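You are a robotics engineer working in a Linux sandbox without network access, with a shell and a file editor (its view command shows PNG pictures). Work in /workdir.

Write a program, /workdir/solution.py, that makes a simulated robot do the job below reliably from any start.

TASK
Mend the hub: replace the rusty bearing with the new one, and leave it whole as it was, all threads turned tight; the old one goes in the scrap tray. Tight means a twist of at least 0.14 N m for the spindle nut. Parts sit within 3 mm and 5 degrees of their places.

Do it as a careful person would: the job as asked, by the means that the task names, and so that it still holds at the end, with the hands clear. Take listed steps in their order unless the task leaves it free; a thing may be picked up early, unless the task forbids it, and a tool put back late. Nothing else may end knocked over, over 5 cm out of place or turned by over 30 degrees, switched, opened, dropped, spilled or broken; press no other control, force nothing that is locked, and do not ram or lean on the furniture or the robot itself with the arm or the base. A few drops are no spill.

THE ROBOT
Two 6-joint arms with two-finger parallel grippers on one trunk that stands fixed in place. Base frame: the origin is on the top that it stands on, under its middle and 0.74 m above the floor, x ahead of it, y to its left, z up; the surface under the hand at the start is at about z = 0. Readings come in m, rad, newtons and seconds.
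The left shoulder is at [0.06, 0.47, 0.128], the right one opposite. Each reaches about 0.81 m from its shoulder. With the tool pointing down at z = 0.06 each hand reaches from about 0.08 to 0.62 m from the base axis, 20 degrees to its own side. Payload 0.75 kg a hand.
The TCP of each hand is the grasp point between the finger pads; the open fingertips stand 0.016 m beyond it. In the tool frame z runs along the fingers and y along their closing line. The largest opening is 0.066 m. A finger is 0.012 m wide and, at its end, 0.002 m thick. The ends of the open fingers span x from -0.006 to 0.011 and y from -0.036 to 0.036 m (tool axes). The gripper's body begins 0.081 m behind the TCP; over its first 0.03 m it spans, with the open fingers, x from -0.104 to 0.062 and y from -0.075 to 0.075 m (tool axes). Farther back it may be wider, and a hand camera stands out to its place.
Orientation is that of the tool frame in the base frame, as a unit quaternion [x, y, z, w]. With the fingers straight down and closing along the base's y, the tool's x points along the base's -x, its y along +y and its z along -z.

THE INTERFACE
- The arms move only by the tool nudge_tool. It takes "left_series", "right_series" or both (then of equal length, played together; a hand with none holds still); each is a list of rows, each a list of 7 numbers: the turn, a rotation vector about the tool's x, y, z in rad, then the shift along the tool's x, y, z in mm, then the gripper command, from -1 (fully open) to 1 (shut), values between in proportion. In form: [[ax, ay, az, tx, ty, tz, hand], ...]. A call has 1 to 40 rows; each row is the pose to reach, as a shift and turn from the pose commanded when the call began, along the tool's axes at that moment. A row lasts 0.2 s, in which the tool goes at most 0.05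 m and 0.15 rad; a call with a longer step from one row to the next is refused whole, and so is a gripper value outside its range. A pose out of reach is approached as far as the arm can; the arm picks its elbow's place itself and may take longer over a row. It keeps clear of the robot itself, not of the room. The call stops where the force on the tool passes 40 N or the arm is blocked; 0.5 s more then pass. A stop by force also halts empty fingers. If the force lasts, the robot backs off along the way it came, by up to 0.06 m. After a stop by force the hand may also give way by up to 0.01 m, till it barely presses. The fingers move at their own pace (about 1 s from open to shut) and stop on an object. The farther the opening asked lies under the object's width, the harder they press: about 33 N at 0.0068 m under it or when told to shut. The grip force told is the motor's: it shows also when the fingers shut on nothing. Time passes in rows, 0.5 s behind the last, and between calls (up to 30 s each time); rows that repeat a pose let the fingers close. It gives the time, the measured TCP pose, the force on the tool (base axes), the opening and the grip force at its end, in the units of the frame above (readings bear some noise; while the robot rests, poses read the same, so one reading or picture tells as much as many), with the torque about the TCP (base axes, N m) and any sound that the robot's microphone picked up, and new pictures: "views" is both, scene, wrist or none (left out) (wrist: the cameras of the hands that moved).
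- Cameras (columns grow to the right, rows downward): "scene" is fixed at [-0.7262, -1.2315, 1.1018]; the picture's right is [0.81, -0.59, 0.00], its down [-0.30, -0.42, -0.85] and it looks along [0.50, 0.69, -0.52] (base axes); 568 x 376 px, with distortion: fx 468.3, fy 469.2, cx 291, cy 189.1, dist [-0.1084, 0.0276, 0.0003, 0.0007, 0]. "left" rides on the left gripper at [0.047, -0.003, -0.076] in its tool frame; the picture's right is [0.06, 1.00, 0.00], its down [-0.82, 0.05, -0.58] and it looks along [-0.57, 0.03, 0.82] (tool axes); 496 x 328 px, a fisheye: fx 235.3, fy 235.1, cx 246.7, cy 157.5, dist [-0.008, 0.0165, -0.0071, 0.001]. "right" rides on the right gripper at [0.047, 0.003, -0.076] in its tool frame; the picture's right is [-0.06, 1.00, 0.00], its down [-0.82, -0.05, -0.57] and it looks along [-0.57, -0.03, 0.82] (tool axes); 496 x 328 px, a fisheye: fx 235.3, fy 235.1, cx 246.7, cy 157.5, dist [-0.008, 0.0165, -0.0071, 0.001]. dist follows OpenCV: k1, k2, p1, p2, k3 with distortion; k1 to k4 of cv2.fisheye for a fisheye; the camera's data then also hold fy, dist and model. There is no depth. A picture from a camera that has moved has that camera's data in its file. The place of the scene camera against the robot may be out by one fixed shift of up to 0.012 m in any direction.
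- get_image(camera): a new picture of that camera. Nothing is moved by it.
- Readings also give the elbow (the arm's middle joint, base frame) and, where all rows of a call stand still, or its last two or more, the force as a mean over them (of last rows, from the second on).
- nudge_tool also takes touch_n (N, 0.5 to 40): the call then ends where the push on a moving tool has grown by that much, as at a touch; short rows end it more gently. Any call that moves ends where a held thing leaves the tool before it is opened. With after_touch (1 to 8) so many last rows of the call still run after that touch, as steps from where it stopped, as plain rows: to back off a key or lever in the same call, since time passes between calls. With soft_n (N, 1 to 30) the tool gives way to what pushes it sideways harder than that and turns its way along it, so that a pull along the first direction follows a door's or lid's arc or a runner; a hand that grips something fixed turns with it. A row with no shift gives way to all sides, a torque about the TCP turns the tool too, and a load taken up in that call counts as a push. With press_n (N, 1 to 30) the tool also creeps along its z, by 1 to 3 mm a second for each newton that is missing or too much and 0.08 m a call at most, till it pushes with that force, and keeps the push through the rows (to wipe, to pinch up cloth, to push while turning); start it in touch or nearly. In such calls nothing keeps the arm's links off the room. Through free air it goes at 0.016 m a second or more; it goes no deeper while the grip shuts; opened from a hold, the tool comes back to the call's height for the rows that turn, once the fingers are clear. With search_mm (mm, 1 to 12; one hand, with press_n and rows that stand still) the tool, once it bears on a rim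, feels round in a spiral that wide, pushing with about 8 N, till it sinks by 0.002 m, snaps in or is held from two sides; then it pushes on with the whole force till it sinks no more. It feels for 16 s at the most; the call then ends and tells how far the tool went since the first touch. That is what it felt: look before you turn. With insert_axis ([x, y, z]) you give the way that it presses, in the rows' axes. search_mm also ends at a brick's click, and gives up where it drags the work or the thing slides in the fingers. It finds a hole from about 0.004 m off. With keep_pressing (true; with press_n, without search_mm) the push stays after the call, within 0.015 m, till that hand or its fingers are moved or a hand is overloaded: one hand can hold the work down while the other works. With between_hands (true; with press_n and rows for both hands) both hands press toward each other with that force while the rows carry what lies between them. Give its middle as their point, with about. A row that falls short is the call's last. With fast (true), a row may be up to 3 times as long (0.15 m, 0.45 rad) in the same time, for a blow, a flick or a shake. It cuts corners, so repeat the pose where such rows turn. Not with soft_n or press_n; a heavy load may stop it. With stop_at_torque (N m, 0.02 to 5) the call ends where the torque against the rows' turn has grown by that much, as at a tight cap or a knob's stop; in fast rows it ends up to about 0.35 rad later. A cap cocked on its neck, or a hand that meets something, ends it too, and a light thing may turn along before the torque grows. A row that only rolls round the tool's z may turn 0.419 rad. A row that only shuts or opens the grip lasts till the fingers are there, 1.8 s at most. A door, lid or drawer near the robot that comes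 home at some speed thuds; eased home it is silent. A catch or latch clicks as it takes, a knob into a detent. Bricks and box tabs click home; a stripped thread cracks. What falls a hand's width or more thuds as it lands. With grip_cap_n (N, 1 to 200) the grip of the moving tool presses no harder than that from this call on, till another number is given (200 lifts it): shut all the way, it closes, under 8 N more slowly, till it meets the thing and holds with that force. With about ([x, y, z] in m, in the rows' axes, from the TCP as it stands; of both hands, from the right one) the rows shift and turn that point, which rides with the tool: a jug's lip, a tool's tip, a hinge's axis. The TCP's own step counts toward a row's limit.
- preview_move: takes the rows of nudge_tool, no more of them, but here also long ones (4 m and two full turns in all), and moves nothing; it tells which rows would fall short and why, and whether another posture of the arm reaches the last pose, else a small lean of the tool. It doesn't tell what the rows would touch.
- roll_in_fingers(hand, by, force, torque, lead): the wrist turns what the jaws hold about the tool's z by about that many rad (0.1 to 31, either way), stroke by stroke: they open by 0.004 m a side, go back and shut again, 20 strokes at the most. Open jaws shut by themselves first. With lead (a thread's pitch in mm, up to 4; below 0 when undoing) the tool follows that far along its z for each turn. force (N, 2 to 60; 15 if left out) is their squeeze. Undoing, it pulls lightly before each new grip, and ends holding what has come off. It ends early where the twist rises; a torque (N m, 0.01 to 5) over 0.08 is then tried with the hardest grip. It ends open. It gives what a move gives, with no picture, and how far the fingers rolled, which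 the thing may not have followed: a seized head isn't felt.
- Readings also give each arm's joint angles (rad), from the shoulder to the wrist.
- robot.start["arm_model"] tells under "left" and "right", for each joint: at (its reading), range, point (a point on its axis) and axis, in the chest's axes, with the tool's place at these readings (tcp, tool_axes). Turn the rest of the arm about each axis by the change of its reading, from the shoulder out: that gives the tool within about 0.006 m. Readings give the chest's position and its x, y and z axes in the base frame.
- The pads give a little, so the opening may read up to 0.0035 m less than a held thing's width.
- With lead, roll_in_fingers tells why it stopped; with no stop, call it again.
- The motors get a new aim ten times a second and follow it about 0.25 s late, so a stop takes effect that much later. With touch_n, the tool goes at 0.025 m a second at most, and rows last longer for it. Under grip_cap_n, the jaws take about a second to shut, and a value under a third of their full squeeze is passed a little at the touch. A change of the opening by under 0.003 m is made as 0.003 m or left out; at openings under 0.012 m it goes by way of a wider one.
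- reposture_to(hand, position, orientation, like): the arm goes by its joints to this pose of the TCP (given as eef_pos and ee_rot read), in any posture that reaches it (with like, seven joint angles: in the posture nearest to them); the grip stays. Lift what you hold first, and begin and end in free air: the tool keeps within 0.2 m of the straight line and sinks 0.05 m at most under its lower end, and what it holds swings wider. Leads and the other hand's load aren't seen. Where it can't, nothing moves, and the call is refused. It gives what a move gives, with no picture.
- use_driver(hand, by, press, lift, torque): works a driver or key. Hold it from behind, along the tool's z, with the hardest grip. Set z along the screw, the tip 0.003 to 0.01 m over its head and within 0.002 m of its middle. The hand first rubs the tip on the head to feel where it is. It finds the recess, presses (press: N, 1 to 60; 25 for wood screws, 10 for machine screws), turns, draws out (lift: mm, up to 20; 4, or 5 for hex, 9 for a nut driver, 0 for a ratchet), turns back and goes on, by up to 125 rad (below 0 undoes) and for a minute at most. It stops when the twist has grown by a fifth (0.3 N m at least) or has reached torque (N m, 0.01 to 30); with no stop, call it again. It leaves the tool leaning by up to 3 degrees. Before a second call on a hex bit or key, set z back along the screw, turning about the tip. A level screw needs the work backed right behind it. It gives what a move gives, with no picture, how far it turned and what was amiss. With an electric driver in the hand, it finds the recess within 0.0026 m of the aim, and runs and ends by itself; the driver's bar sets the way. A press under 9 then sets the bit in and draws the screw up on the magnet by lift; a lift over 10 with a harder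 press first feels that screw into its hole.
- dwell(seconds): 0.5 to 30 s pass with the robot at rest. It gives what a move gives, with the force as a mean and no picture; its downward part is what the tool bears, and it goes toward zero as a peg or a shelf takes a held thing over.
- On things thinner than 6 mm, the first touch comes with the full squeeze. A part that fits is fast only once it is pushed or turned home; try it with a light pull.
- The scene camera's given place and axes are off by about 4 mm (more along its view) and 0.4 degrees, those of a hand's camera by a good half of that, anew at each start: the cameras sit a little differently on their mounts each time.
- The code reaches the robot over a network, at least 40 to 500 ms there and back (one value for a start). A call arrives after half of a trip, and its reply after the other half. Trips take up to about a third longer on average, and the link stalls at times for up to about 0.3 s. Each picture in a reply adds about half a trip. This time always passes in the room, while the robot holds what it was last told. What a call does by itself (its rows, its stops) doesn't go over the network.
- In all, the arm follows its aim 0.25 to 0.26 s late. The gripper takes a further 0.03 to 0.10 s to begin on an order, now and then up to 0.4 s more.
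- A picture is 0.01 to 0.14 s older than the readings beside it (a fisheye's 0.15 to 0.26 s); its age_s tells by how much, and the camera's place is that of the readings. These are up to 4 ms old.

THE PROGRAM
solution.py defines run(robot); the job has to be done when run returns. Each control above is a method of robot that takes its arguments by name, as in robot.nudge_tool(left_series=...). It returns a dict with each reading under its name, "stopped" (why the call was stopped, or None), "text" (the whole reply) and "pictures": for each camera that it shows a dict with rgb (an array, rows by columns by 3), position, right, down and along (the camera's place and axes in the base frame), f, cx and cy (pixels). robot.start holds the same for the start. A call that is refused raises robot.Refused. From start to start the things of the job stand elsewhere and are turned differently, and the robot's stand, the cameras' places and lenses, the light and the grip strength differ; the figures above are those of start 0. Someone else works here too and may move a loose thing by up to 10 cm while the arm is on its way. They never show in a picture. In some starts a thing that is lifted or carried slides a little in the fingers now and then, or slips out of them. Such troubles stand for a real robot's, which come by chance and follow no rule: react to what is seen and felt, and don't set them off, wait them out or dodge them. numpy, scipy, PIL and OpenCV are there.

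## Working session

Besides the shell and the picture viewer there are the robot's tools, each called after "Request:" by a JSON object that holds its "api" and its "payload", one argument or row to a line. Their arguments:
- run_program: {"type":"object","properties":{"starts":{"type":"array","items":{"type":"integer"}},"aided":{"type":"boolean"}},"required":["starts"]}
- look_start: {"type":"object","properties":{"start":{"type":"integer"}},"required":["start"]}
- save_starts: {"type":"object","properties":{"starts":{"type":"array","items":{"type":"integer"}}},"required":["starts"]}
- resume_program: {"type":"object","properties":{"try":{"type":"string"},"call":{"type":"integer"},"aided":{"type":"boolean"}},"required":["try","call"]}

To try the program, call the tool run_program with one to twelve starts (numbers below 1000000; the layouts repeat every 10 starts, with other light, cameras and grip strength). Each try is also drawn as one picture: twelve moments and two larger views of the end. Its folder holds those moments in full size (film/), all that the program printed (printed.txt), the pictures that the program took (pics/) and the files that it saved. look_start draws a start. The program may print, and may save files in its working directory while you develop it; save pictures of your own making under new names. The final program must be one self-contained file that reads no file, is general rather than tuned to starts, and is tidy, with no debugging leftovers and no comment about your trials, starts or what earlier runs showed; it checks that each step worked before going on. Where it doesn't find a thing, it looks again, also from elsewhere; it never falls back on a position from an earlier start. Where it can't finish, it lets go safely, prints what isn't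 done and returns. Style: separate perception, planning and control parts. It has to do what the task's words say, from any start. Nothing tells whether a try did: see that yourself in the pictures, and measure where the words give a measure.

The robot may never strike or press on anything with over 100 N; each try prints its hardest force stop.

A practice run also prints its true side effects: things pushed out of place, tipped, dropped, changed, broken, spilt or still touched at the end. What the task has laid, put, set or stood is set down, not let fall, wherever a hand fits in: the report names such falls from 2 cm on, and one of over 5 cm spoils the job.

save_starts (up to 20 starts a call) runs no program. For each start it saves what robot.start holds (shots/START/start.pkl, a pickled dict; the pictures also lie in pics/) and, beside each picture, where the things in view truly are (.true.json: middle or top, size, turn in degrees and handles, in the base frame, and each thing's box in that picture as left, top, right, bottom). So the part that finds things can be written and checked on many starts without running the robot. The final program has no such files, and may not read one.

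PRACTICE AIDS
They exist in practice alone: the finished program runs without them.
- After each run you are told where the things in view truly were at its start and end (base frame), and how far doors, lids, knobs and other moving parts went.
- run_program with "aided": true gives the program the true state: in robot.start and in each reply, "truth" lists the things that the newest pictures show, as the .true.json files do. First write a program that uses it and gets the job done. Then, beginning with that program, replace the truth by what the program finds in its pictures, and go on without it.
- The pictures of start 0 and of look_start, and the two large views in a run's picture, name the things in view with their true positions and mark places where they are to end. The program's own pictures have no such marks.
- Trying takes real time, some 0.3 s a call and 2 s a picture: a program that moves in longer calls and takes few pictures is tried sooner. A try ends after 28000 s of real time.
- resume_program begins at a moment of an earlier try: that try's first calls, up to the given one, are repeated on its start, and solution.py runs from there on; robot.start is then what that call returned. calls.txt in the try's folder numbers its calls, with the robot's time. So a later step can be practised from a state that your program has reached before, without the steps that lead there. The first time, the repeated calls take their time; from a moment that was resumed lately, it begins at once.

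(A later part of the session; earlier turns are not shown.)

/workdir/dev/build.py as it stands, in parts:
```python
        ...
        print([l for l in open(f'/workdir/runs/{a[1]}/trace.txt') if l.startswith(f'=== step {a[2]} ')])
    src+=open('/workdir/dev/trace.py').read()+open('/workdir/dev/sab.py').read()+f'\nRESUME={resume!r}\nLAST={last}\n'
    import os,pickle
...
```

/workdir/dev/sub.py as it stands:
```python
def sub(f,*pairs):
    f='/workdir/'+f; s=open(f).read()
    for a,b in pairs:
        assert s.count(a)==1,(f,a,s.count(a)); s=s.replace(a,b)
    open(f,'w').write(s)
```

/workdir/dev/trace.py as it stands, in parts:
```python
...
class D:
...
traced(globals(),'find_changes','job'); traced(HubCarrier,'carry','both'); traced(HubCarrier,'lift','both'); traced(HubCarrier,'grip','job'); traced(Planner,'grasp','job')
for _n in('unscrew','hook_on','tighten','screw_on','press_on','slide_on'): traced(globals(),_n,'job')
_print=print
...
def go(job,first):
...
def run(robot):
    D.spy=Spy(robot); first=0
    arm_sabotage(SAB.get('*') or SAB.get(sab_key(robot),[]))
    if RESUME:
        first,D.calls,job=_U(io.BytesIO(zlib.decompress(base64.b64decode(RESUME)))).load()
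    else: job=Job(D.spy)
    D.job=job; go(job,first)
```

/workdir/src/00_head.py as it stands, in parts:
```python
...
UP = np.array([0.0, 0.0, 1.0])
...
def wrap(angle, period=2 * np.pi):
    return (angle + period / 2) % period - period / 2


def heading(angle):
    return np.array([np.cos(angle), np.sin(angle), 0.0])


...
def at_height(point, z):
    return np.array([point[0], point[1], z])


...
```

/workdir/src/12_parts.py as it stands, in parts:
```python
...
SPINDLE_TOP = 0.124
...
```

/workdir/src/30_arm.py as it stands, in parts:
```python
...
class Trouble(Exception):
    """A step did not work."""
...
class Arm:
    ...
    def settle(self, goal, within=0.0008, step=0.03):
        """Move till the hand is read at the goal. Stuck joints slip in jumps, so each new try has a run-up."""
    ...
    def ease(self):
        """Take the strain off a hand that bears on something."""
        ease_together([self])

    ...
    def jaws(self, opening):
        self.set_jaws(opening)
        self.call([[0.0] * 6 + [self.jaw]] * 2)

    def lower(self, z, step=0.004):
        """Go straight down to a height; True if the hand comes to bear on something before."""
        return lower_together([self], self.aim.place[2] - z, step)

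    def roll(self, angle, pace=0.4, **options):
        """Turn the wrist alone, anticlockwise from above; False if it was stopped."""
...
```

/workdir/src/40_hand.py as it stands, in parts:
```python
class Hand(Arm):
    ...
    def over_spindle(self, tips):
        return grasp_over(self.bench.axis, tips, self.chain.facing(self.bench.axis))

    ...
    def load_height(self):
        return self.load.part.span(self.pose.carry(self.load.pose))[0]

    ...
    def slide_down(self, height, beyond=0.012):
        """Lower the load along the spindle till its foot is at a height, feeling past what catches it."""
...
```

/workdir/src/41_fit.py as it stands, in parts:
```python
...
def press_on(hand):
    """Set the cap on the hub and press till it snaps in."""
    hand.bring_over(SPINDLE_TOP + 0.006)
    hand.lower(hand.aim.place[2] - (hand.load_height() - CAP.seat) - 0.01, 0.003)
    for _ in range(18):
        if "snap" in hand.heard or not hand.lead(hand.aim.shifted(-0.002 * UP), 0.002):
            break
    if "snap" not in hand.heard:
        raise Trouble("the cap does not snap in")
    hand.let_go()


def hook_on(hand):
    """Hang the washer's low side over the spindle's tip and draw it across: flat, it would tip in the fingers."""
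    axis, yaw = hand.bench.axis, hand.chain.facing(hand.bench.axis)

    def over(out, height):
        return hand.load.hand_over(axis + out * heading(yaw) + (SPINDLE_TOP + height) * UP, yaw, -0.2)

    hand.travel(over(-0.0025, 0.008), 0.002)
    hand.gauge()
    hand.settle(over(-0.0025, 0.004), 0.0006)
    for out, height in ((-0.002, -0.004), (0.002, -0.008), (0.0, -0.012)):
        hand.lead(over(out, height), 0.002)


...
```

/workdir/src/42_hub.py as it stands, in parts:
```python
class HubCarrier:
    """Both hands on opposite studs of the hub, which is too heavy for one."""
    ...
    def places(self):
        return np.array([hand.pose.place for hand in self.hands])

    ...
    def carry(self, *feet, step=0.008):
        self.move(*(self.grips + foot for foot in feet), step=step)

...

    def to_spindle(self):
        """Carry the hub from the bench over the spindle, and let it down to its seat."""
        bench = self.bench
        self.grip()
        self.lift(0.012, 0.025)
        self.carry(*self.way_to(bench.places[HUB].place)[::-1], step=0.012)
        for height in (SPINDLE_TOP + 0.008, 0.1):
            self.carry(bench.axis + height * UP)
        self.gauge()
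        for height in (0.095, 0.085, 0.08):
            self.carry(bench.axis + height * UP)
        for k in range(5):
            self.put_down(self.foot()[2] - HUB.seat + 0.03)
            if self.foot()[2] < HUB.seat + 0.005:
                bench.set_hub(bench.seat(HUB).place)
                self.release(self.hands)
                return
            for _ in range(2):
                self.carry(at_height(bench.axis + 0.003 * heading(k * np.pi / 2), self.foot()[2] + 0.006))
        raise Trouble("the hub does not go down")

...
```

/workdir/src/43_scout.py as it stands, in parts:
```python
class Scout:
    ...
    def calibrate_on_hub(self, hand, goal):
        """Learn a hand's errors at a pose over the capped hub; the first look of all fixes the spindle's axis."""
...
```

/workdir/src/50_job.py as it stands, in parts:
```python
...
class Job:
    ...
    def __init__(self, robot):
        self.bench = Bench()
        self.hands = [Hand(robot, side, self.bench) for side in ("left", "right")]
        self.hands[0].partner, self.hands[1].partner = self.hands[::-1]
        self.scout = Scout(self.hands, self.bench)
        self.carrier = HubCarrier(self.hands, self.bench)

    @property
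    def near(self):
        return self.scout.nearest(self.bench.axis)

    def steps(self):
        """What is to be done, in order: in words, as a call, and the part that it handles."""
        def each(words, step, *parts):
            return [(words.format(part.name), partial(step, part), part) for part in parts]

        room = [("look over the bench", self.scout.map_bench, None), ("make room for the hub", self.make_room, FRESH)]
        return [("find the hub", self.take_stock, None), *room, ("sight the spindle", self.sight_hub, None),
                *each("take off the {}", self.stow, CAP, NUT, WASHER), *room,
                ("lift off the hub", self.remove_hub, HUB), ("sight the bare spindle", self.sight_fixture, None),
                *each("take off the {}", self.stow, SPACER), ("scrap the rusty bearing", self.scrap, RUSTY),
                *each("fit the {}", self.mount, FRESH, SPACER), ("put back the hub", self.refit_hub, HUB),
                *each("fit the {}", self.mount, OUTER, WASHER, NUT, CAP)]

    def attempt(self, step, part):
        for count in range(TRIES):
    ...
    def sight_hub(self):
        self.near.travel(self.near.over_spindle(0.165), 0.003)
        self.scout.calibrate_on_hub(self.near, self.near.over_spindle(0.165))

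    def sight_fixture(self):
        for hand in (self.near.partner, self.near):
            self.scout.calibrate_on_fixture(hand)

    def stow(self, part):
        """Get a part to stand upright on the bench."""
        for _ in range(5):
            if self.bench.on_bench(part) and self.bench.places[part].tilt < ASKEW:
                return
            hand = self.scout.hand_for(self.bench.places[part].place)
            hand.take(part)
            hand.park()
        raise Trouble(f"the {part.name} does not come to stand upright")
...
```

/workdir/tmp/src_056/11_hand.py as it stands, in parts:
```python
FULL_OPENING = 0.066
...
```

```bash
cd /workdir && awk '$1>=832 && $1<=921' runs/058_start32/trace.txt | cut -c1-190 | grep -v "settle\|survey" | sed 's/Tz[-0-9.]*//' | head -90; for s in 23 24 25 26 27 28 29 30 31; do grep -B2 "heard.*snap" runs/058_start$s/trace.txt | head -2 | tail -1 | cut -c1-110; done
```

```text
 837      .. l [154.8  43.3 153.5] off[-1.5 -1.5  1. ] F[-0. -3.  5.]  w0.0435
 838      .. l [155.7  42.8 150.6] off[-0.6 -2.   1.1] F[ 0. -3.  4.]  w0.0435
 839      .. l [155.8  42.5 150. ] off[-0.5 -2.3  3.5] F[ 1. -9. 16.]  w0.0435
 839    . lower n3 True l [155.8  42.5 150. ] off[-0.5 -2.3  3.5] F[ 1. -9. 16.]  w0.0435
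 840      .. l [156.1  42.2 149.1] off[-0.2 -2.6  4.6] F[ 1. -7. 14.]  w0.0435
 841      .. l [156.2  42.1 149. ] off[-0.1 -2.7  6.5] F[ 1. -7. 17.]  w0.0435
 842      .. l [156.3  42.1 149.2] off[ 0.  -2.7  8.7] F[-0. -8. 20.]  w0.0435
 843      .. l [156.4  41.9 149.2] off[ 0.1 -2.9 10.7] F[ 0. -8. 21.]  w0.0435
 844      .. l [156.6  41.5 149.2] off[ 0.3 -3.3 12.7] F[ 0. -4. 24.]  w0.0435
 845      .. l [156.8  41.1 149.1] off[ 0.5 -3.7 14.6] F[-0. -4. 25.]  w0.0435
 846      .. l [157.2  41.  149.3] off[ 0.9 -3.8 16.8] F[ 0. -8. 28.]  w0.0435
 847      .. l [157.4  40.6 149.2] off[ 1.1 -4.2 18.7] F[ 1. -8. 30.]  w0.0435
 848      .. l [157.7  40.4 148.9] off[ 1.4 -4.4 20.4] F[ 0. -8. 31.]  w0.0435
 849      .. l [158.6  39.6 145.7] off[ 2.3 -5.2 19.2] F[ 2. -7. 26.]  w0.0437
 850      .. l [158.5  39.7 145.6] off[ 2.2 -5.1 21.1] F[  2. -10.  31.]  w0.0437
 851      .. l [158.5  39.8 145.5] off[ 2.2 -5.  23. ] F[ 2. -7. 33.]  w0.0437
 852      .. l [158.5  40.  145.5] off[ 2.2 -4.8 25. ] F[ 2. -8. 36.]  w0.0435
 853      .. l [158.5  40.4 145.2] off[ 2.2 -4.4 26.7] F[ 3. -5. 36.]  w0.0435
 854    !! stopped in row 4 (left hand): the force on the tool passed its limit at 40 N (the readings are from after the stop); the commanded pose is now the measured one
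 854      .. l [158.3  40.3 144.8] off[0. 0. 0.] F[-0.  1.  2.]  w0.0435
 854 Mishap: the cap does not snap in.
 854  > recover cap
 855   > comes_free
 856      .. l [158.   40.5 148.9] off[-0.3  0.2  0.1] F[-2.  3. -6.]  w0.0435
 856   < comes_free True
 856   > draw_up
 857      .. l [158.   40.4 152. ] off[ 0.  -0.1 -0.9] F[-1.  3. -6.]  w0.0435
 858      .. l [158.1  40.5 155.9] off[ 0.1  0.  -1. ] F[-2.  2. -6.]  w0.0435
 859      .. l [158.2  40.8 158.1] off[ 0.2  0.3 -2.8] F[-0.  0. -7.]  w0.0435
 860      .. l [158.3  41.1 161.3] off[ 0.3  0.6 -3.6] F[-1. -0. -7.]  w0.0435
 861    > gauge
 862     W red grease cap [0.162, 0.042, 0.151] tilt 26 yaw -135.0 was [0.159, 0.05, 0.147] -132.0
 862     ~ fit_held pic 862 P([158.8  40.4 136.6] tilt 3.6 yaw 136 s0.22) d grease cap d[-3.2 -1.6  3.1] t26 y-135.0
 862   > park
 862    > set_down [160.0, 180.0, 0.0]
 867       .. l [162.3 183.1  39.9] off[1.1 0.9 0.4] F[ 0. -1.  5.]  w0.0435
 868       .. l [162.1 183.7  36.2] off[0.9 1.5 0.7] F[ 0. -4.  9.]  w0.0435
 869       .. l [161.9 182.   34.7] off[ 0.7 -0.2  3.2] F[-1.  0. 12.]  w0.0435
 869     . lower n3 True l [161.9 182.   34.7] off[ 0.7 -0.2  3.2] F[-1.  0. 12.]  w0.0435
 869     > let_go
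 871      . jaws n1  l [163.5 183.6  34.8] off[1.6 1.6 0.1] F[ 1. -3. -1.]  w0.0595
 873  > mount cap
 873   > fetch cap
 873    > take cap
 873     > reach_for cap
 873      > grasp left cap P([162.2 181.3   9.4] tilt 0.0 yaw -83 s0.00) 0.066 ()
 873      < grasp (-0.9684 0)
 880      W red grease cap [0.162, 0.176, 0.018] tilt 0 yaw 25.0 was [0.162, 0.042, 0.151] -135.0
 880      ~ fit pic 880 P([158.2 174.2   2. ] tilt 0.8 yaw -83 s0.63) d grease cap d[-3.8 -1.8  1.5] t0 y25.0
 882      ~ fit pic 882 P([158.6 174.4   1.7] tilt 0.4 yaw -83 s0.58) d grease cap d[-3.4 -1.6  1.2] t0 y25.0
 887     < reach_for P([158.6 174.4   1.7] tilt 0.4 yaw -83 s0.58)
 888     . jaws n1  l [159.9 171.6  27.2] off[-0.4 -0.5 -1.7] F[ 2. -7. 11.]  w0.0423
 888     > draw_up
 889      > gauge
 890       W red grease cap [0.161, 0.175, 0.038] tilt 0 yaw 25.0 was [0.162, 0.176, 0.018] 25.0
 890       ~ fit_held pic 890 P([158.  173.4  20.6] tilt 0.4 yaw -82 s0.65) d grease cap d[-3.  -1.6  0.1] t0 y25.0
 890   < fetch left
 890   > press_on
 890    > bring_over 0.13
 894     > gauge
 895      W red grease cap [0.16, 0.049, 0.15] tilt 0 yaw 2.0 was [0.161, 0.175, 0.038] 25.0
 895      ~ fit_held pic 895 P([157.   46.2 131.6] tilt 0.2 yaw -104 s0.66) d grease cap d[-3.  -2.8 -0.9] t0 y2.0
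 901      .. l [156.2  45.  154.6] off[-0.7  0.5 -0.3] F[-0. -1.  4.]  w0.0423
 902      .. l [156.6  45.  151.8] off[-0.3  0.5 -0.1] F[ 0. -2.  4.]  w0.0423
 903      .. l [156.6  44.9 149. ] off[-0.3  0.4  0.1] F[ 0. -2.  6.]  w0.0423
 904      .. l [156.8  44.5 146.2] off[-0.1 -0.   0.3] F[ 0. -2.  5.]  w0.0423
 905      .. l [156.7  44.7 143. ] off[-0.2  0.2  0.1] F[ 0. -2.  5.]  w0.0423
 906      .. l [156.9  44.3 140.1] off[ 0.  -0.2  0.2] F[ 0. -2.  4.]  w0.0423
 907      .. l [156.7  44.4 136.9] off[-0.2 -0.1 -0. ] F[ 0. -2.  4.]  w0.0423
 908      .. l [157.6  45.1 134.7] off[0.7 0.6 0.8] F[ 1. -2. 10.]  w0.0423
 909      .. l [157.8  45.1 134.6] off[0.9 0.6 3.7] F[ 0.  2. 13.]  w0.0423
 909    . lower n9 True l [157.8  45.1 134.6] off[0.9 0.6 3.7] F[ 0.  2. 13.]  w0.0423
 910      .. l [157.8  45.2 134.6] off[0.9 0.7 5.7] F[ 1.  0. 16.]  w0.0423
 911      .. l [157.8  45.  134.4] off[0.9 0.5 7.5] F[ 2. -0. 19.]  w0.0423
 912    !! None heard: snap
 912      .. l [157.8  45.4 133.8] off[0.9 0.9 8.9] F[ 1. -1. 20.]  w0.0423
 912    > let_go
 914     . jaws n1  l [156.8  45.6 133.8] off[-1.   0.2  0. ] F[ 1. -6.  2.]  w0.0583
 915   > confirm left cap
 915    > see_seat left cap
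 917     W red grease cap [0.16, 0.051, 0.125] tilt 0 yaw 3.0 was [0.16, 0.049, 0.15] 2.0
 917     ~ fit pic 917 P([156.9  48.1 107.3] tilt 0.5 yaw 0 s0.69) uter bearing d[-3.1 -1.9 17.3] t0 y107.0 | indle washer d[-3.1 -1.9  0.8] t0 y135.0 | spindle nut d[-3.1 -1.9 -2.7] t0 y-72
 917    < see_seat P([156.9  48.1 107.3] tilt 0.5 yaw 0 s0.69)
 919  > give_up
 919  > give_up
 685      .. l [160.1  51.6 135.1] off[-0.5  0.6  4.3] F[ 1. -5. 16.] Tz0.07 w0.0435
 818    . lower n8 True l [141.9  50.1 135.9] off[1.9 0.5 2.3] F[ 1. -7. 14.] Tz0.00 w0.0435
 715      .. l [143.5  46.4 135.6] off[ 1.1 -1.3 10.9] F[ 1. -4. 23.] Tz-0.01 w0.0430
 735      .. l [139.   46.5 135.7] off[-0.1  0.8  4.5] F[ 0. -3. 15.] Tz0.01 w0.0437
 761      .. l [139.4  48.4 138. ] off[0.3 0.  4.1] F[ 1. -5. 18.] Tz-0.02 w0.0424
 773      .. l [134.   39.9 134.7] off[-0.4  0.4 11.7] F[ 1. -2. 25.] Tz-0.03 w0.0422
 702      .. l [138.3  43.2 134. ] off[0.  0.4 5.9] F[ 0. -4. 19.] Tz0.03 w0.0433
 793      .. l [141.6  49.6 134.8] off[ 1.1 -0.2  9.4] F[ 3. -2. 22.] Tz-0.03 w0.0432
 698      .. r [135.6 -51.7 136.2] off[-1.2 -0.6  5.4] F[-1.  2. 18.] Tz-0.02 w0.0422
```

```bash
cd /workdir && python3 - <<'EOF'
import sys; sys.path.insert(0,'dev')
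from sub import sub
sub('src/42_hub.py',
('''        for height in (0.095, 0.085, 0.08):
            self.carry(bench.axis + height * UP)
''','''        for height in (0.095, 0.085, 0.079):
            self.carry(bench.axis + height * UP)
        self.thread_outer()
'''),
('''    def to_spindle(self):
''','''    def thread_outer(self):
        """Circle the hub on its way down, so that the outer bearing in it finds the spindle's tip."""
        axis, top = self.bench.axis, SPINDLE_TOP - (OUTER.seat - HUB.seat) + 0.002
        circles = [axis + 0.003 * heading(k * np.pi / 3) + (top - 0.0007 * k) * UP for k in range(17)]
        self.carry(*circles, at_height(axis, circles[-1][2]), step=0.0016)
        self.carry(at_height(axis, circles[-1][2] - 0.004))

    def to_spindle(self):
'''))
sub('src/41_fit.py',
('''    hand.lower(hand.aim.place[2] - (hand.load_height() - CAP.seat) - 0.01, 0.003)
''','''    hand.slide_down(CAP.seat + 0.004, 0.014)
'''),
('''def hook_on(hand):
''','''def spin_hub(hand, angle):
    """Turn the hub on its bearings, by its barrel."""
    hand.settle(hand.over_spindle(HUB.seat + HUB.height - 0.009), 0.001, 0.01)
    hand.jaws(0.0)
    hand.roll(angle, 0.03)
    hand.ease()
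    hand.jaws(FULL_OPENING)


def hook_on(hand):
'''))
sub('src/50_job.py',
('''        self.carrier = HubCarrier(self.hands, self.bench)
''','''        self.carrier = HubCarrier(self.hands, self.bench)
        self.first_yaw = None
'''),
('''OUTER, WASHER, NUT, CAP)]

''','''OUTER, WASHER, NUT, CAP),
                ("turn the hub as it stood", self.turn_back, None)]

'''),
('''        self.scout.calibrate_on_hub(self.near, self.near.over_spindle(0.165))

''','''        self.scout.calibrate_on_hub(self.near, self.near.over_spindle(0.165))
        if self.first_yaw is None:
            self.first_yaw = self.bench.places[HUB].yaw

    def turn_back(self):
        for _ in range(4):
            self.sight_hub()
            angle = wrap(self.first_yaw - self.bench.places[HUB].yaw, HUB.shape.period)
            if abs(angle) < 0.035:
                return
            spin_hub(self.near, angle)
        raise Trouble("the hub does not turn")

'''))
sub('dev/trace.py',("('unscrew','hook_on',","('unscrew','spin_hub','hook_on',"),
("    D.job=job; go(job,first)","    if not hasattr(job,'first_yaw'): job.first_yaw=job.bench.places[HUB].yaw\n    D.job=job; go(job,first)"))
EOF
python3 dev/build.py resume 058_start24 15
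```

```text
['=== step 15 after call 456 put back the hub\n']
built 2265 lines
undefined [] unused [] [] long []
```

Request:
{"api": "resume_program", "payload": {
  "try": "058_start24",
  "call": 456,
  "aided": true
}}

```text
start 24: the program ran to its end; ended at 1595 s after 295 calls; force stops 0; side effects: none; picture: runs/059_start24/film.png
truly, at the start (base frame, m): new bearing middle [0.132, -0.12, 0.008], turned 32.0 degrees; four-stud hub middle [0.14, 0.05, 0.076], turned -90.0 degrees; red grease cap middle [0.14, 0.05, 0.125], turned -90.0 degrees; hub leaflet middle [0.388, 0.146, 0.133], turned -81.0 degrees; scrap tray middle [0.085, 0.246, 0.014], turned -79.0 degrees
truly, at the end (base frame, m): four-stud hub middle [0.141, 0.051, 0.076], turned -89.0 degrees; red grease cap middle [0.141, 0.051, 0.125], turned -169.0 degrees; rusty bearing middle [0.083, 0.242, 0.012], turned -97.0 degrees; scrap tray top [0.085, 0.246, 0.004], turned -79.0 degrees; scrap tray middle [0.085, 0.246, 0.014], turned -79.0 degrees; hub leaflet middle [0.388, 0.146, 0.133], turned -81.0 degrees
=== finished 751
```

```bash
cd /workdir; ls; ls runs | tail -20; wc -l src/*.py
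```

```text
dev
pics
runs
shots
solution.py
src
start0
tmp
054_start0
054_start4
054_start5
054_start6
054_start7
054_start8
055_start7
056_start7
057_start7
058_start23
058_start24
058_start25
058_start26
058_start27
058_start28
058_start29
058_start30
058_start31
058_start32
059_start24
  108 src/00_head.py
  243 src/10_view.py
   33 src/11_hand.py
  116 src/12_parts.py
  174 src/13_find.py
  298 src/20_plan.py
  281 src/30_arm.py
  210 src/40_hand.py
  123 src/41_fit.py
  176 src/42_hub.py
  175 src/43_scout.py
  180 src/50_job.py
 2117 total
```

```bash
cd /workdir; cat src/00_head.py src/10_view.py src/11_hand.py src/12_parts.py
```

```text
"""Replace the rusty inner bearing of a trailer hub with two arms.

The file has four parts: geometry, perception, planning and control; the job
at the end strings them together. Lengths are in metres, angles in radians.
"""
from contextlib import suppress
from dataclasses import dataclass, field, replace
from functools import cached_property, partial
from itertools import chain

import cv2
import numpy as np
from scipy.spatial.transform import Rotation

UP = np.array([0.0, 0.0, 1.0])


# ---------------------------------------------------------------- geometry

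def turn(vector):
    """The matrix of a rotation vector."""
    return cv2.Rodrigues(np.array(vector, float))[0]


def turn_vector(matrix):
    """The rotation vector of a matrix."""
    return Rotation.from_matrix(matrix).as_rotvec()


def turn_between(a, b):
    """The shortest rotation that takes unit vector a to unit vector b."""
    axis = np.cross(a, b)
    return turn(axis * np.arctan2(norm(axis), a @ b) / max(norm(axis), 1e-12))


def norm(vector):
    return float(np.linalg.norm(vector))


def unit(vector):
    return vector / norm(vector)


def wrap(angle, period=2 * np.pi):
    return (angle + period / 2) % period - period / 2


def heading(angle):
    return np.array([np.cos(angle), np.sin(angle), 0.0])


def bearing_of(vector):
    return float(np.arctan2(vector[1], vector[0]))


def apart(a, b):
    """The distance of two places, seen from above."""
    return norm((a - b)[:2])


def at_height(point, z):
    return np.array([point[0], point[1], z])


def hand_axes(yaw, lean=0.0):
    """Fingers down with the camera behind the heading yaw, leaning camera-up by lean."""
    return turn(yaw * UP) @ turn([0.0, np.pi + lean, 0.0])


def hand_yaw(axes):
    return bearing_of(axes[:, 1]) - np.pi / 2


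@dataclass
class Pose:
    """Where a thing is: the middle of its foot, its axes, and how well it was seen."""
    place: np.ndarray
    axes: np.ndarray = field(default_factory=lambda: np.eye(3))
    score: float = 0.0

    def apply(self, points):
        return np.asarray(points) @ self.axes.T + self.place

    def along(self, height):
        return self.place + height * self.axes[:, 2]

    def shifted(self, shift):
        return replace(self, place=self.place + shift)

    def carry(self, local):
        """The pose of a thing that is given in this frame."""
        return Pose(self.apply(local.place), self.axes @ local.axes, local.score)

    def local(self, other):
        """The pose of a thing in this frame."""
        return Pose((other.place - self.place) @ self.axes, self.axes.T @ other.axes, other.score)

    @property
    def yaw(self):
        return bearing_of(self.axes[:, 0])

    @property
    def tilt(self):
        return float(np.arccos(np.clip(self.axes[2, 2], -1, 1)))


def best_of(poses):
    return max(poses, key=lambda pose: pose.score, default=Pose(np.zeros(3)))


# -------------------------------------------------------------- perception

WOOD = np.array([0.24, 0.33], np.float32)


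def sample(image, pixels):
    """Bilinear values of an image at an array of (column, row) places."""
    flat = np.asarray(pixels, np.float32).reshape(-1, 2)
    rows = np.resize(flat, (-(-len(flat) // 1024), 1024, 2))
    values = cv2.remap(image, rows, None, cv2.INTER_LINEAR)
    values = values.reshape(rows.shape[0] * 1024, -1)[:len(flat)]
    return values.reshape(np.shape(pixels)[:-1] + image.shape[2:])


def camera_of(picture):
    axes = np.array([picture["right"], picture["down"], picture["along"]], float).T
    return Pose(np.array(picture["position"], float), Rotation.from_matrix(axes).as_matrix())


class View:
    """One picture with its camera, its edges and its colours."""

    def __init__(self, picture, camera=None):
        self.camera = camera or camera_of(picture)
        self.focal = np.array([picture["f"], picture.get("fy", picture["f"])])
        self.middle = np.array([picture["cx"], picture["cy"]])
        self.lens = np.array(picture["dist"], float)
        self.fisheye = picture["model"] == "fisheye"
        rgb = cv2.GaussianBlur(np.asarray(picture["rgb"], np.float32), (0, 0), 0.8)
        self.bright = rgb.mean(axis=2)
        logs = np.log(cv2.GaussianBlur(rgb, (0, 0), 0.8) + 6)
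        self.chroma = logs[..., :2] - logs[..., 1:]
        lit = (rgb.max(axis=2) > 6).astype(np.uint8)
        self.usable = cv2.erode(lit, np.ones((5, 5))).astype(np.float32)
        self.usable[[0, 1, -2, -1]] = self.usable[:, [0, 1, -2, -1]] = 0
        self._find_edges(rgb)

    @cached_property
    def tint(self):
        """Each pixel's colour against that of the wooden bench top in this picture."""
        woody = (np.abs(self.chroma - WOOD) < [0.14, 0.16]).all(axis=2) & (self.usable > 0)
        return self.chroma - (np.median(self.chroma[woody], axis=0) if woody.sum() > 500 else WOOD)

    def _find_edges(self, rgb):
        dx, dy = (cv2.Scharr(rgb, -1, *order) / 32 for order in ((1, 0), (0, 1)))
        xx, xy, yy = ((a * b).mean(axis=2) for a, b in ((dx, dx), (dx, dy), (dy, dy)))
        self.tensor = np.dstack([xx + yy, xx - yy, 2 * xy])
        grain = np.percentile(np.sqrt(xx + yy)[self.usable > 0], 30)
        self.faint = 1.5 * grain + 0.012 * cv2.GaussianBlur(self.bright, (0, 0), 3) + 0.3
        self.edges = self.tensor[..., 1:] / (xx + yy + self.faint ** 2)[..., None]

    def _distort(self, radius):
        k = self.lens if self.fisheye else [*self.lens[:2], 0, 0]
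        square = radius * radius
        return 1 + square * (k[0] + square * (k[1] + square * (k[2] + square * k[3])))

    def project(self, points):
        local = (points - self.camera.place) @ self.camera.axes
        side = np.hypot(local[..., 0], local[..., 1]) + 1e-12
        angle = np.minimum(np.arctan2(side, local[..., 2]), 1.45)
        radius = angle if self.fisheye else np.tan(angle)
        scale = radius * self._distort(radius) / side
        return local[..., :2] * scale[..., None] * self.focal + self.middle

    def rays(self, pixels):
        offset = (np.asarray(pixels, float) - self.middle) / self.focal
        seen = np.linalg.norm(offset, axis=-1, keepdims=True) + 1e-12
        radius = seen
        for _ in range(8):
            radius = seen / self._distort(radius)
        angle = radius if self.fisheye else np.arctan(radius)
        local = np.concatenate([offset / seen * np.sin(angle), np.cos(angle)], axis=-1)
        return local @ self.camera.axes.T

    def on_level(self, pixels, z):
        rays = self.rays(pixels)
        reach = (z - self.camera.place[2]) / np.minimum(rays[..., 2:], -1e-3)
        return self.camera.place + rays * reach

    def hide(self, outline):
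        """Leave out the part of the picture that a closed outline in space covers."""
        steps = np.linspace(0, 1, 8, endpoint=False)[:, None, None]
        dense = outline + steps * (np.roll(outline, -1, axis=0) - outline)
        pixels = np.round(self.project(dense.transpose(1, 0, 2).reshape(-1, 3))).astype(np.int32)
        cv2.fillPoly(self.usable, [pixels], 0)
        cv2.polylines(self.usable, [pixels], True, 0, 4)

    def hide_post(self, place, radius, height):
        ends = np.array([at_height(place, 0.0), at_height(place, height)])
        width = 2 * radius * self.focal[0] / norm(ends[1] - self.camera.place)
        cv2.line(self.usable, *np.round(self.project(ends)).astype(int).tolist(), 0, int(width) + 2)


@dataclass
class Shape:
    """The edges of a thing as points with tangents, its round walls, and the tubes that hide them.

    Round its z, a wall is (radius, z) at both ends, and a tube (inner, outer, foot, top).
    """
    points: np.ndarray
    tangents: np.ndarray
    tubes: tuple = ()
    walls: tuple = ()
    period: float = 0.0

    @staticmethod
    def of(*outlines, tubes=(), walls=(), period=0.0):
        return Shape(*(np.vstack(part) for part in zip(*outlines)), tuple(tubes), tuple(walls), period)

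    def seen_from(self, eye):
        """The edge points that an eye sees, and their tangents."""
        outlines = [(self.points, self.tangents)] + [edge for wall in self.walls for edge in silhouette(wall, eye)]
        points, tangents = (np.vstack(part) for part in zip(*outlines))
        rays = (eye - points) / np.linalg.norm(eye - points, axis=1, keepdims=True)
        rise = np.where(np.abs(rays[:, 2]) < 1e-6, 1e-6, rays[:, 2])
        nearest = -(points * rays)[:, :2].sum(axis=1) / ((rays * rays)[:, :2].sum(axis=1) + 1e-12)
        seen = np.ones(len(points), bool)
        for inner, outer, foot, top in self.tubes:
            low, high = np.sort([(foot + 0.0002 - points[:, 2]) / rise, (top - 0.0002 - points[:, 2]) / rise], axis=0)
            low = np.maximum(low, 0.0006)
            radii = [np.linalg.norm((points + rays * t[:, None])[:, :2], axis=1)
                     for t in (np.clip(nearest, low, high), low, high)]
            seen &= ~((high > low) & (radii[0] < outer) & (np.maximum(*radii[1:]) > inner))
        return points[seen], tangents[seen]


def circle(radius, z, middle=(0.0, 0.0), count=None):
    count = count or int(np.clip(2400 * radius, 14, 110))
    angle = np.linspace(0, 2 * np.pi, count, endpoint=False)
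    x, y = np.cos(angle), np.sin(angle)
    return (np.column_stack([middle[0] + radius * x, middle[1] + radius * y, np.full(count, z)]),
            np.column_stack([-y, x, np.zeros(count)]))


def line(start, end, count):
    start, end = np.array(start, float), np.array(end, float)
    steps = (np.arange(count)[:, None] + 0.5) / count
    return start + steps * (end - start), np.tile((end - start) / norm(end - start), (count, 1))


def polygon(sides, radius, z, count, phase=0.0):
    corners = [radius * heading(phase + 2 * np.pi * k / sides) + z * UP for k in range(sides + 1)]
    return [line(a, b, count) for a, b in zip(corners, corners[1:])]


def silhouette(wall, eye):
    """The two lines along which an eye sees a round wall end."""
    (wide, foot), (narrow, top) = wall
    radius, distance = wide + (narrow - wide) * (eye[2] - foot) / (top - foot), norm(eye[:2])
    if abs(radius) >= distance:
        return []
    sides = [heading(bearing_of(eye) + way * np.arccos(radius / distance)) for way in (-1, 1)]
    count = int(np.ceil(500 * (top - foot) * distance / norm(eye)))
    return [line(wide * side + foot * UP, narrow * side + top * UP, count) for side in sides]


def outline_in(view, shape, pose):
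    """The visible edge points of a shape: in space, in the picture, and their normals there."""
    points, tangents = shape.seen_from((view.camera.place - pose.place) @ pose.axes)
    points = pose.apply(points)
    pixels = view.project(points)
    along = view.project(points + 1e-4 * tangents @ pose.axes.T) - pixels
    along /= np.linalg.norm(along, axis=1, keepdims=True) + 1e-12
    return points, pixels, np.column_stack([-along[:, 1], along[:, 0]])


def doubled(normals):
    return np.column_stack([normals[:, 0] ** 2 - normals[:, 1] ** 2, 2 * normals[:, 0] * normals[:, 1]])


def match_shifts(view, shape, pose, shifts):
    """How well the shape lies on the picture's edges after each of the shifts."""
    points, _, normals = outline_in(view, shape, pose)
    pixels = view.project(points + shifts[:, None])
    usable = sample(view.usable, pixels)
    agreement = (sample(view.edges, pixels) * doubled(normals)).sum(axis=2)
    return (agreement * usable).sum(axis=1) / (0.7 * usable.sum(axis=1) + 0.3 * len(points) + 1e-9)


def nearest_edges(view, pixels, normals, reach):
    """For each point, the offset of the best edge along its normal, and that edge's weight."""
    offsets = np.arange(-reach - 0.5, reach + 0.75, 0.5)
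    tensor = sample(view.tensor, pixels[:, None] + offsets[:, None] * normals[:, None])
    agreement = (tensor[..., 1:] * doubled(normals)[:, None]).sum(axis=2)
    strength = np.sqrt(np.maximum(agreement, 0))
    before, here, after = strength[:, :-2], strength[:, 1:-1], strength[:, 2:]
    clear = (here ** 2 / (tensor[:, 1:-1, 0] + sample(view.faint, pixels)[:, None] ** 2 + 1e-9))
    merit = clear * (here >= before) * (here > after)
    best = np.argmax(merit * here ** 0.3 * np.exp(-0.7 * (offsets[1:-1] / reach) ** 2), axis=1)
    pick = np.arange(len(pixels)), best
    bend = np.minimum(before[pick] - 2 * here[pick] + after[pick], -1e-6)
    offset = offsets[1:-1][best] + np.clip(0.25 * (before[pick] - after[pick]) / bend, -0.3, 0.3)
    return offset, merit[pick] * (sample(view.usable, pixels) > 0.99)


def refine(view, shape, pose, spread, prior=None):
    """Pull a pose onto the nearest edges; spread is the doubt in its shift and turn."""
    prior = prior or pose
    stiffness = 1 / np.maximum(spread, 1e-7) ** 2
    for reach in (3.0, 2.5, 2.0, 1.5, 1.5, 1.5):
        points, pixels, normals = outline_in(view, shape, pose)
        offset, weight = nearest_edges(view, pixels, normals, reach)
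        slopes = np.column_stack([((view.project(points + 1e-5 * axis) - pixels) * normals).sum(axis=1)
                                  for axis in np.eye(3)]) / 1e-5
        jacobian = np.hstack([slopes, np.cross(points - pose.place, slopes)])
        drift = np.r_[pose.place - prior.place, turn_vector(pose.axes @ prior.axes.T)]
        step = np.zeros(6)
        for _ in range(3):
            trust = 0.5 * weight / (1 + ((offset - jacobian @ step) / (0.35 * reach)) ** 2) ** 2
            step = np.linalg.solve((jacobian.T * trust) @ jacobian + np.diag(stiffness),
                                   jacobian.T @ (trust * offset) - stiffness * drift)
        pose = Pose(pose.place + step[:3], turn(step[3:]) @ pose.axes)
    _, pixels, normals = outline_in(view, shape, pose)
    offset, weight = nearest_edges(view, pixels, normals, 2.0)
    usable = sample(view.usable, pixels) > 0.99
    support = (weight * np.exp(-0.5 * (offset / 0.8) ** 2)).sum()
    return replace(pose, score=float(support / (0.8 * usable.sum() + 0.2 * len(usable) + 1e-9)))


def search(view, shape, guess, radius, depth, count=4):
    """The best rough poses within radius of a guess and within depth of its height."""
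    sight = guess.apply(shape.points.mean(axis=0)) - view.camera.place
    pitch = max(1.6 * norm(sight) / view.focal[0], radius / 32)
    across = np.arange(-np.ceil(radius / pitch), np.ceil(radius / pitch) + 1) * pitch
    grid = np.stack(np.meshgrid(across, across, [0.0]), axis=-1).reshape(len(across), -1, 3)
    size = np.linalg.norm(shape.points[:, :2], axis=1).max()
    rise = min(pitch * abs(sight[2]) / size, 0.006)
    found = []
    for z in np.arange(-np.floor(depth / rise), np.floor(depth / rise) + 1) * rise:
        shifts = grid + sight * z / sight[2]
        scores = match_shifts(view, shape, guess, shifts.reshape(-1, 3)).reshape(grid.shape[:2])
        peaks = scores >= cv2.dilate(scores, np.ones((5, 5)))
        found += zip(scores[peaks], shifts[peaks])
    found.sort(key=lambda entry: -entry[0])
    return [Pose(guess.place + shift, guess.axes, score) for score, shift in found[:count]]


def best_spin(view, shape, pose, spin):
    """The pose turned about its own axis by up to spin, so that the shape matches best."""
    poses = [replace(pose, axes=pose.axes @ turn(angle * UP)) for angle in np.arange(-spin, spin, 0.025)]
    return max(poses, key=lambda spun: match_shifts(view, shape, spun, np.zeros((1, 3)))[0])


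FULL_OPENING = 0.066
WRIST_BEHIND = 0.2
FINGER_REACH = 0.016
FINGER_MIDDLE = 0.0025


def fingertip_shape(opening):
    """The outline of both fingertips in the tool frame."""
    lines = []
    for side in (-1, 1):
        y = side * opening / 2
        lines += [line([0.0076, y, 0.016], [-0.0015, y, 0.016], 8),
                  line([-0.0015, y, 0.014], [-0.0107, y + side * 0.0027, -0.009], 12),
                  line([0.0089, y + side * 0.001, 0.016], [0.0133, y + side * 0.0142, -0.009], 16)]
    return Shape.of(*lines)


def finger_outlines(opening):
    """Closed outlines in the tool frame that cover the fingers in a hand's picture."""
    outline = np.array([[0.008, 0.0, 0.016], [0.017, 0.025, -0.029], [0.024, 0.06, -0.035],
                        [0.0, 0.12, -0.07], [-0.06, 0.008, -0.085], [-0.0107, 0.0027, -0.009],
                        [-0.0015, 0.0, 0.016]]) + [0.0, opening / 2, 0.0]
    return outline, outline * [1, -1, 1]


def calibrate_mount(picture, mount, opening):
    """The camera's true place on the hand, from where it sees the fingertips."""
    view, shape = View(picture, mount), fingertip_shape(opening)
    origin, spread = Pose(np.zeros(3)), np.r_[[0.003] * 3, [0.0] * 3]
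    best = best_of(refine(view, shape, rough, spread, origin) for rough in search(view, shape, origin, 0.008, 0.007))
    return Pose(mount.place - best.place, mount.axes, best.score)


@dataclass(frozen=True, eq=False)
class Part:
    """A part of the hub: its edges, its tint against the wood, its size, the height of its seat, how wide it is
    in the jaws, how far above its foot the fingertips end, and the tilts at which it can lie on the bench."""
    name: str
    shape: Shape
    colour: tuple
    radius: float
    height: float
    seat: float
    width: float
    grip: float
    rests: tuple = (0.0,)

    def middle(self, pose):
        return pose.along(self.height / 2)

    def extent(self, tilt):
        """How far it reaches above and below its middle at a tilt."""
        return (self.height * abs(np.cos(tilt)) + self.width * np.sin(tilt)) / 2

    def span(self, pose):
        """The heights of its lowest and its highest point."""
        return self.middle(pose)[2] + self.extent(pose.tilt) * np.array([-1, 1])

    def merit(self, pose):
        """How well it was seen, less something for a tilt at which it cannot rest: a ring's tilt is ambiguous."""
        return pose.score - 0.2 * min(abs(pose.tilt - rest) for rest in self.rests)

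    def lying(self, pose):
        """How it comes to rest when it is let go in a pose."""
        tilt = min(self.rests, key=lambda rest: abs(rest - pose.tilt))
        under = self.middle(pose) - self.extent(pose.tilt) * UP
        if not tilt:
            return Pose(under, turn(pose.yaw * UP))
        return min(self.poses(under, tilt), key=lambda rest: norm(rest.axes[:, 2] - pose.axes[:, 2]))

    def poses(self, place, tilt):
        """The ways it may lie on a place at a tilt."""
        headings = np.arange(0, 2 * np.pi, 0.22 / max(np.sin(tilt), 0.01))
        turns = [turn(yaw * UP) @ turn([0.0, tilt, 0.0]) for yaw in headings]
        return [Pose(place + self.extent(tilt) * UP - self.height / 2 * axes[:, 2], axes) for axes in turns]


SPINDLE_TOP = 0.124
SPINDLE_WIDTH = 0.0175
SPINDLE_TUBES = ((0.0, 0.008, 0.0, 0.120),)
PLATE_HALF = 0.0692
ROUND_FIXTURE = 0.125
STUD_CIRCLE = 0.051
STUD_TOP = 0.0583
FLANGE_TOP = 0.032


def plate_outlines():
    bolts = [circle(0.0057, 0.0129, (0.0572 * x, 0.0572 * y)) for x in (-1, 1) for y in (-1, 1)]
    return polygon(4, PLATE_HALF * np.sqrt(2), 0.0067, 30, np.pi / 4) + bolts


def stud_outlines():
    return [circle(0.0051, STUD_TOP, STUD_CIRCLE * heading(k * np.pi / 2)[:2]) for k in range(4)]


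def ring(outer, bore, height):
    return circle(outer, height, count=46), circle(bore, height, count=30)


def with_tubes(shape, tubes, seat=0.0):
    """A shape at its seat among other things, whose tubes hide some of it."""
    lowered = tuple((inner, outer, foot - seat, top - seat) for inner, outer, foot, top in tubes)
    return replace(shape, tubes=shape.tubes + lowered)


BEARING_SHAPE = Shape.of(*ring(0.0188, 0.014, 0.016), circle(0.0229, 0.001),
                         tubes=[(0.014, 0.0185, 0.0, 0.016)])
HUB_TUBES = [(0.0226, 0.026, FLANGE_TOP, 0.072)]
HUB_RINGS = circle(0.063, FLANGE_TOP), circle(0.030, FLANGE_TOP), *ring(0.0265, 0.0226, 0.072)

CAP_RINGS = circle(0.0255, 0.008), circle(0.0223, 0.0103), circle(0.0178, 0.035)
CAP_SHAPE = Shape.of(*CAP_RINGS, circle(0.0222, 0.0), walls=[((0.0223, 0.0103), (0.0212, 0.03))],
                     tubes=[(0.0, 0.0215, 0.005, 0.028), (0.0, 0.016, 0.005, 0.0349), (0.0, 0.0252, 0.005, 0.008)])
NUT_CORNERS = [line(corner + 0.003 * UP, corner + 0.013 * UP, 3)
               for corner in (0.0162 * heading(k * np.pi / 3) for k in range(6))]
NUT_SHAPE = Shape.of(*polygon(6, 0.0162, 0.0163, 7), *polygon(6, 0.0159, 0.0012, 5), *NUT_CORNERS,
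                     circle(0.0096, 0.016, count=28), tubes=[(0.0096, 0.0133, 0.0, 0.016)], period=np.pi / 3)
SPACER_SHAPE = Shape.of(*ring(0.0125, 0.0099, 0.029), circle(0.0124, 0.0, count=36),
                        tubes=[(0.0099, 0.0122, 0.0, 0.029)], walls=[((0.0125, 0.0), (0.0125, 0.029))])
HUB_SHAPE = Shape.of(*HUB_RINGS, *stud_outlines(), tubes=HUB_TUBES, period=np.pi / 2)

RED, BRASS, STEEL, BLUED, RUST = (0.55, -0.16), (-0.04, 0.18), (-0.08, -0.18), (-0.05, -0.26), (0.17, -0.1)
CAP = Part("cap", CAP_SHAPE, RED, 0.0255, 0.035, 0.107, 0.0435, 0.011, (0.0, 1.73, np.pi))
NUT = Part("nut", NUT_SHAPE, BRASS, 0.0162, 0.016, 0.110, 0.0276, 0.0055, (0.0, np.pi / 2))
WASHER = Part("washer", Shape.of(*ring(0.0165, 0.0092, 0.003)), BLUED, 0.0165, 0.003, 0.106, 0.0305, 0.0)
OUTER = Part("outer bearing", Shape.of(*ring(0.0191, 0.0105, 0.016)), STEEL, 0.0191, 0.016, 0.090, 0.0365, 0.007)
HUB = Part("hub", HUB_SHAPE, None, 0.063, 0.072, 0.040, 0.011, 0.046)
SPACER = Part("spacer", SPACER_SHAPE, BLUED, 0.0125, 0.029, 0.061, 0.0234, 0.012, (0.0, np.pi / 2))
RUSTY = Part("rusty bearing", BEARING_SHAPE, RUST, 0.0229, 0.016, 0.045, 0.0434, 0.0045)
FRESH = Part("new bearing", BEARING_SHAPE, STEEL, 0.0229, 0.016, 0.045, 0.0434, 0.0045)

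FIXTURE_TUBES = [(0.0, 0.022, 0.0, 0.045), *SPINDLE_TUBES]
SPINDLE_TIP = Shape.of(circle(0.008, SPINDLE_TOP, count=24))
BARE_PLATE = Shape.of(*plate_outlines(), tubes=FIXTURE_TUBES, period=np.pi / 2)
FIXTURE = Shape.of(*plate_outlines(), (SPINDLE_TIP.points, SPINDLE_TIP.tangents),
                   tubes=FIXTURE_TUBES, period=np.pi / 2)

TRAY_SIZE = np.array([0.14, 0.11])
TRAY_HEIGHT = 0.028
TRAY_FLOOR = 0.004

SEEN = 0.36
SURE = 0.48
CELL = 0.005
GRID = np.stack(np.meshgrid(np.arange(-0.25, 0.55, CELL), np.arange(-0.5, 0.5, CELL), [0.0],
                            indexing="ij"), axis=-1)[:, :, 0]
```

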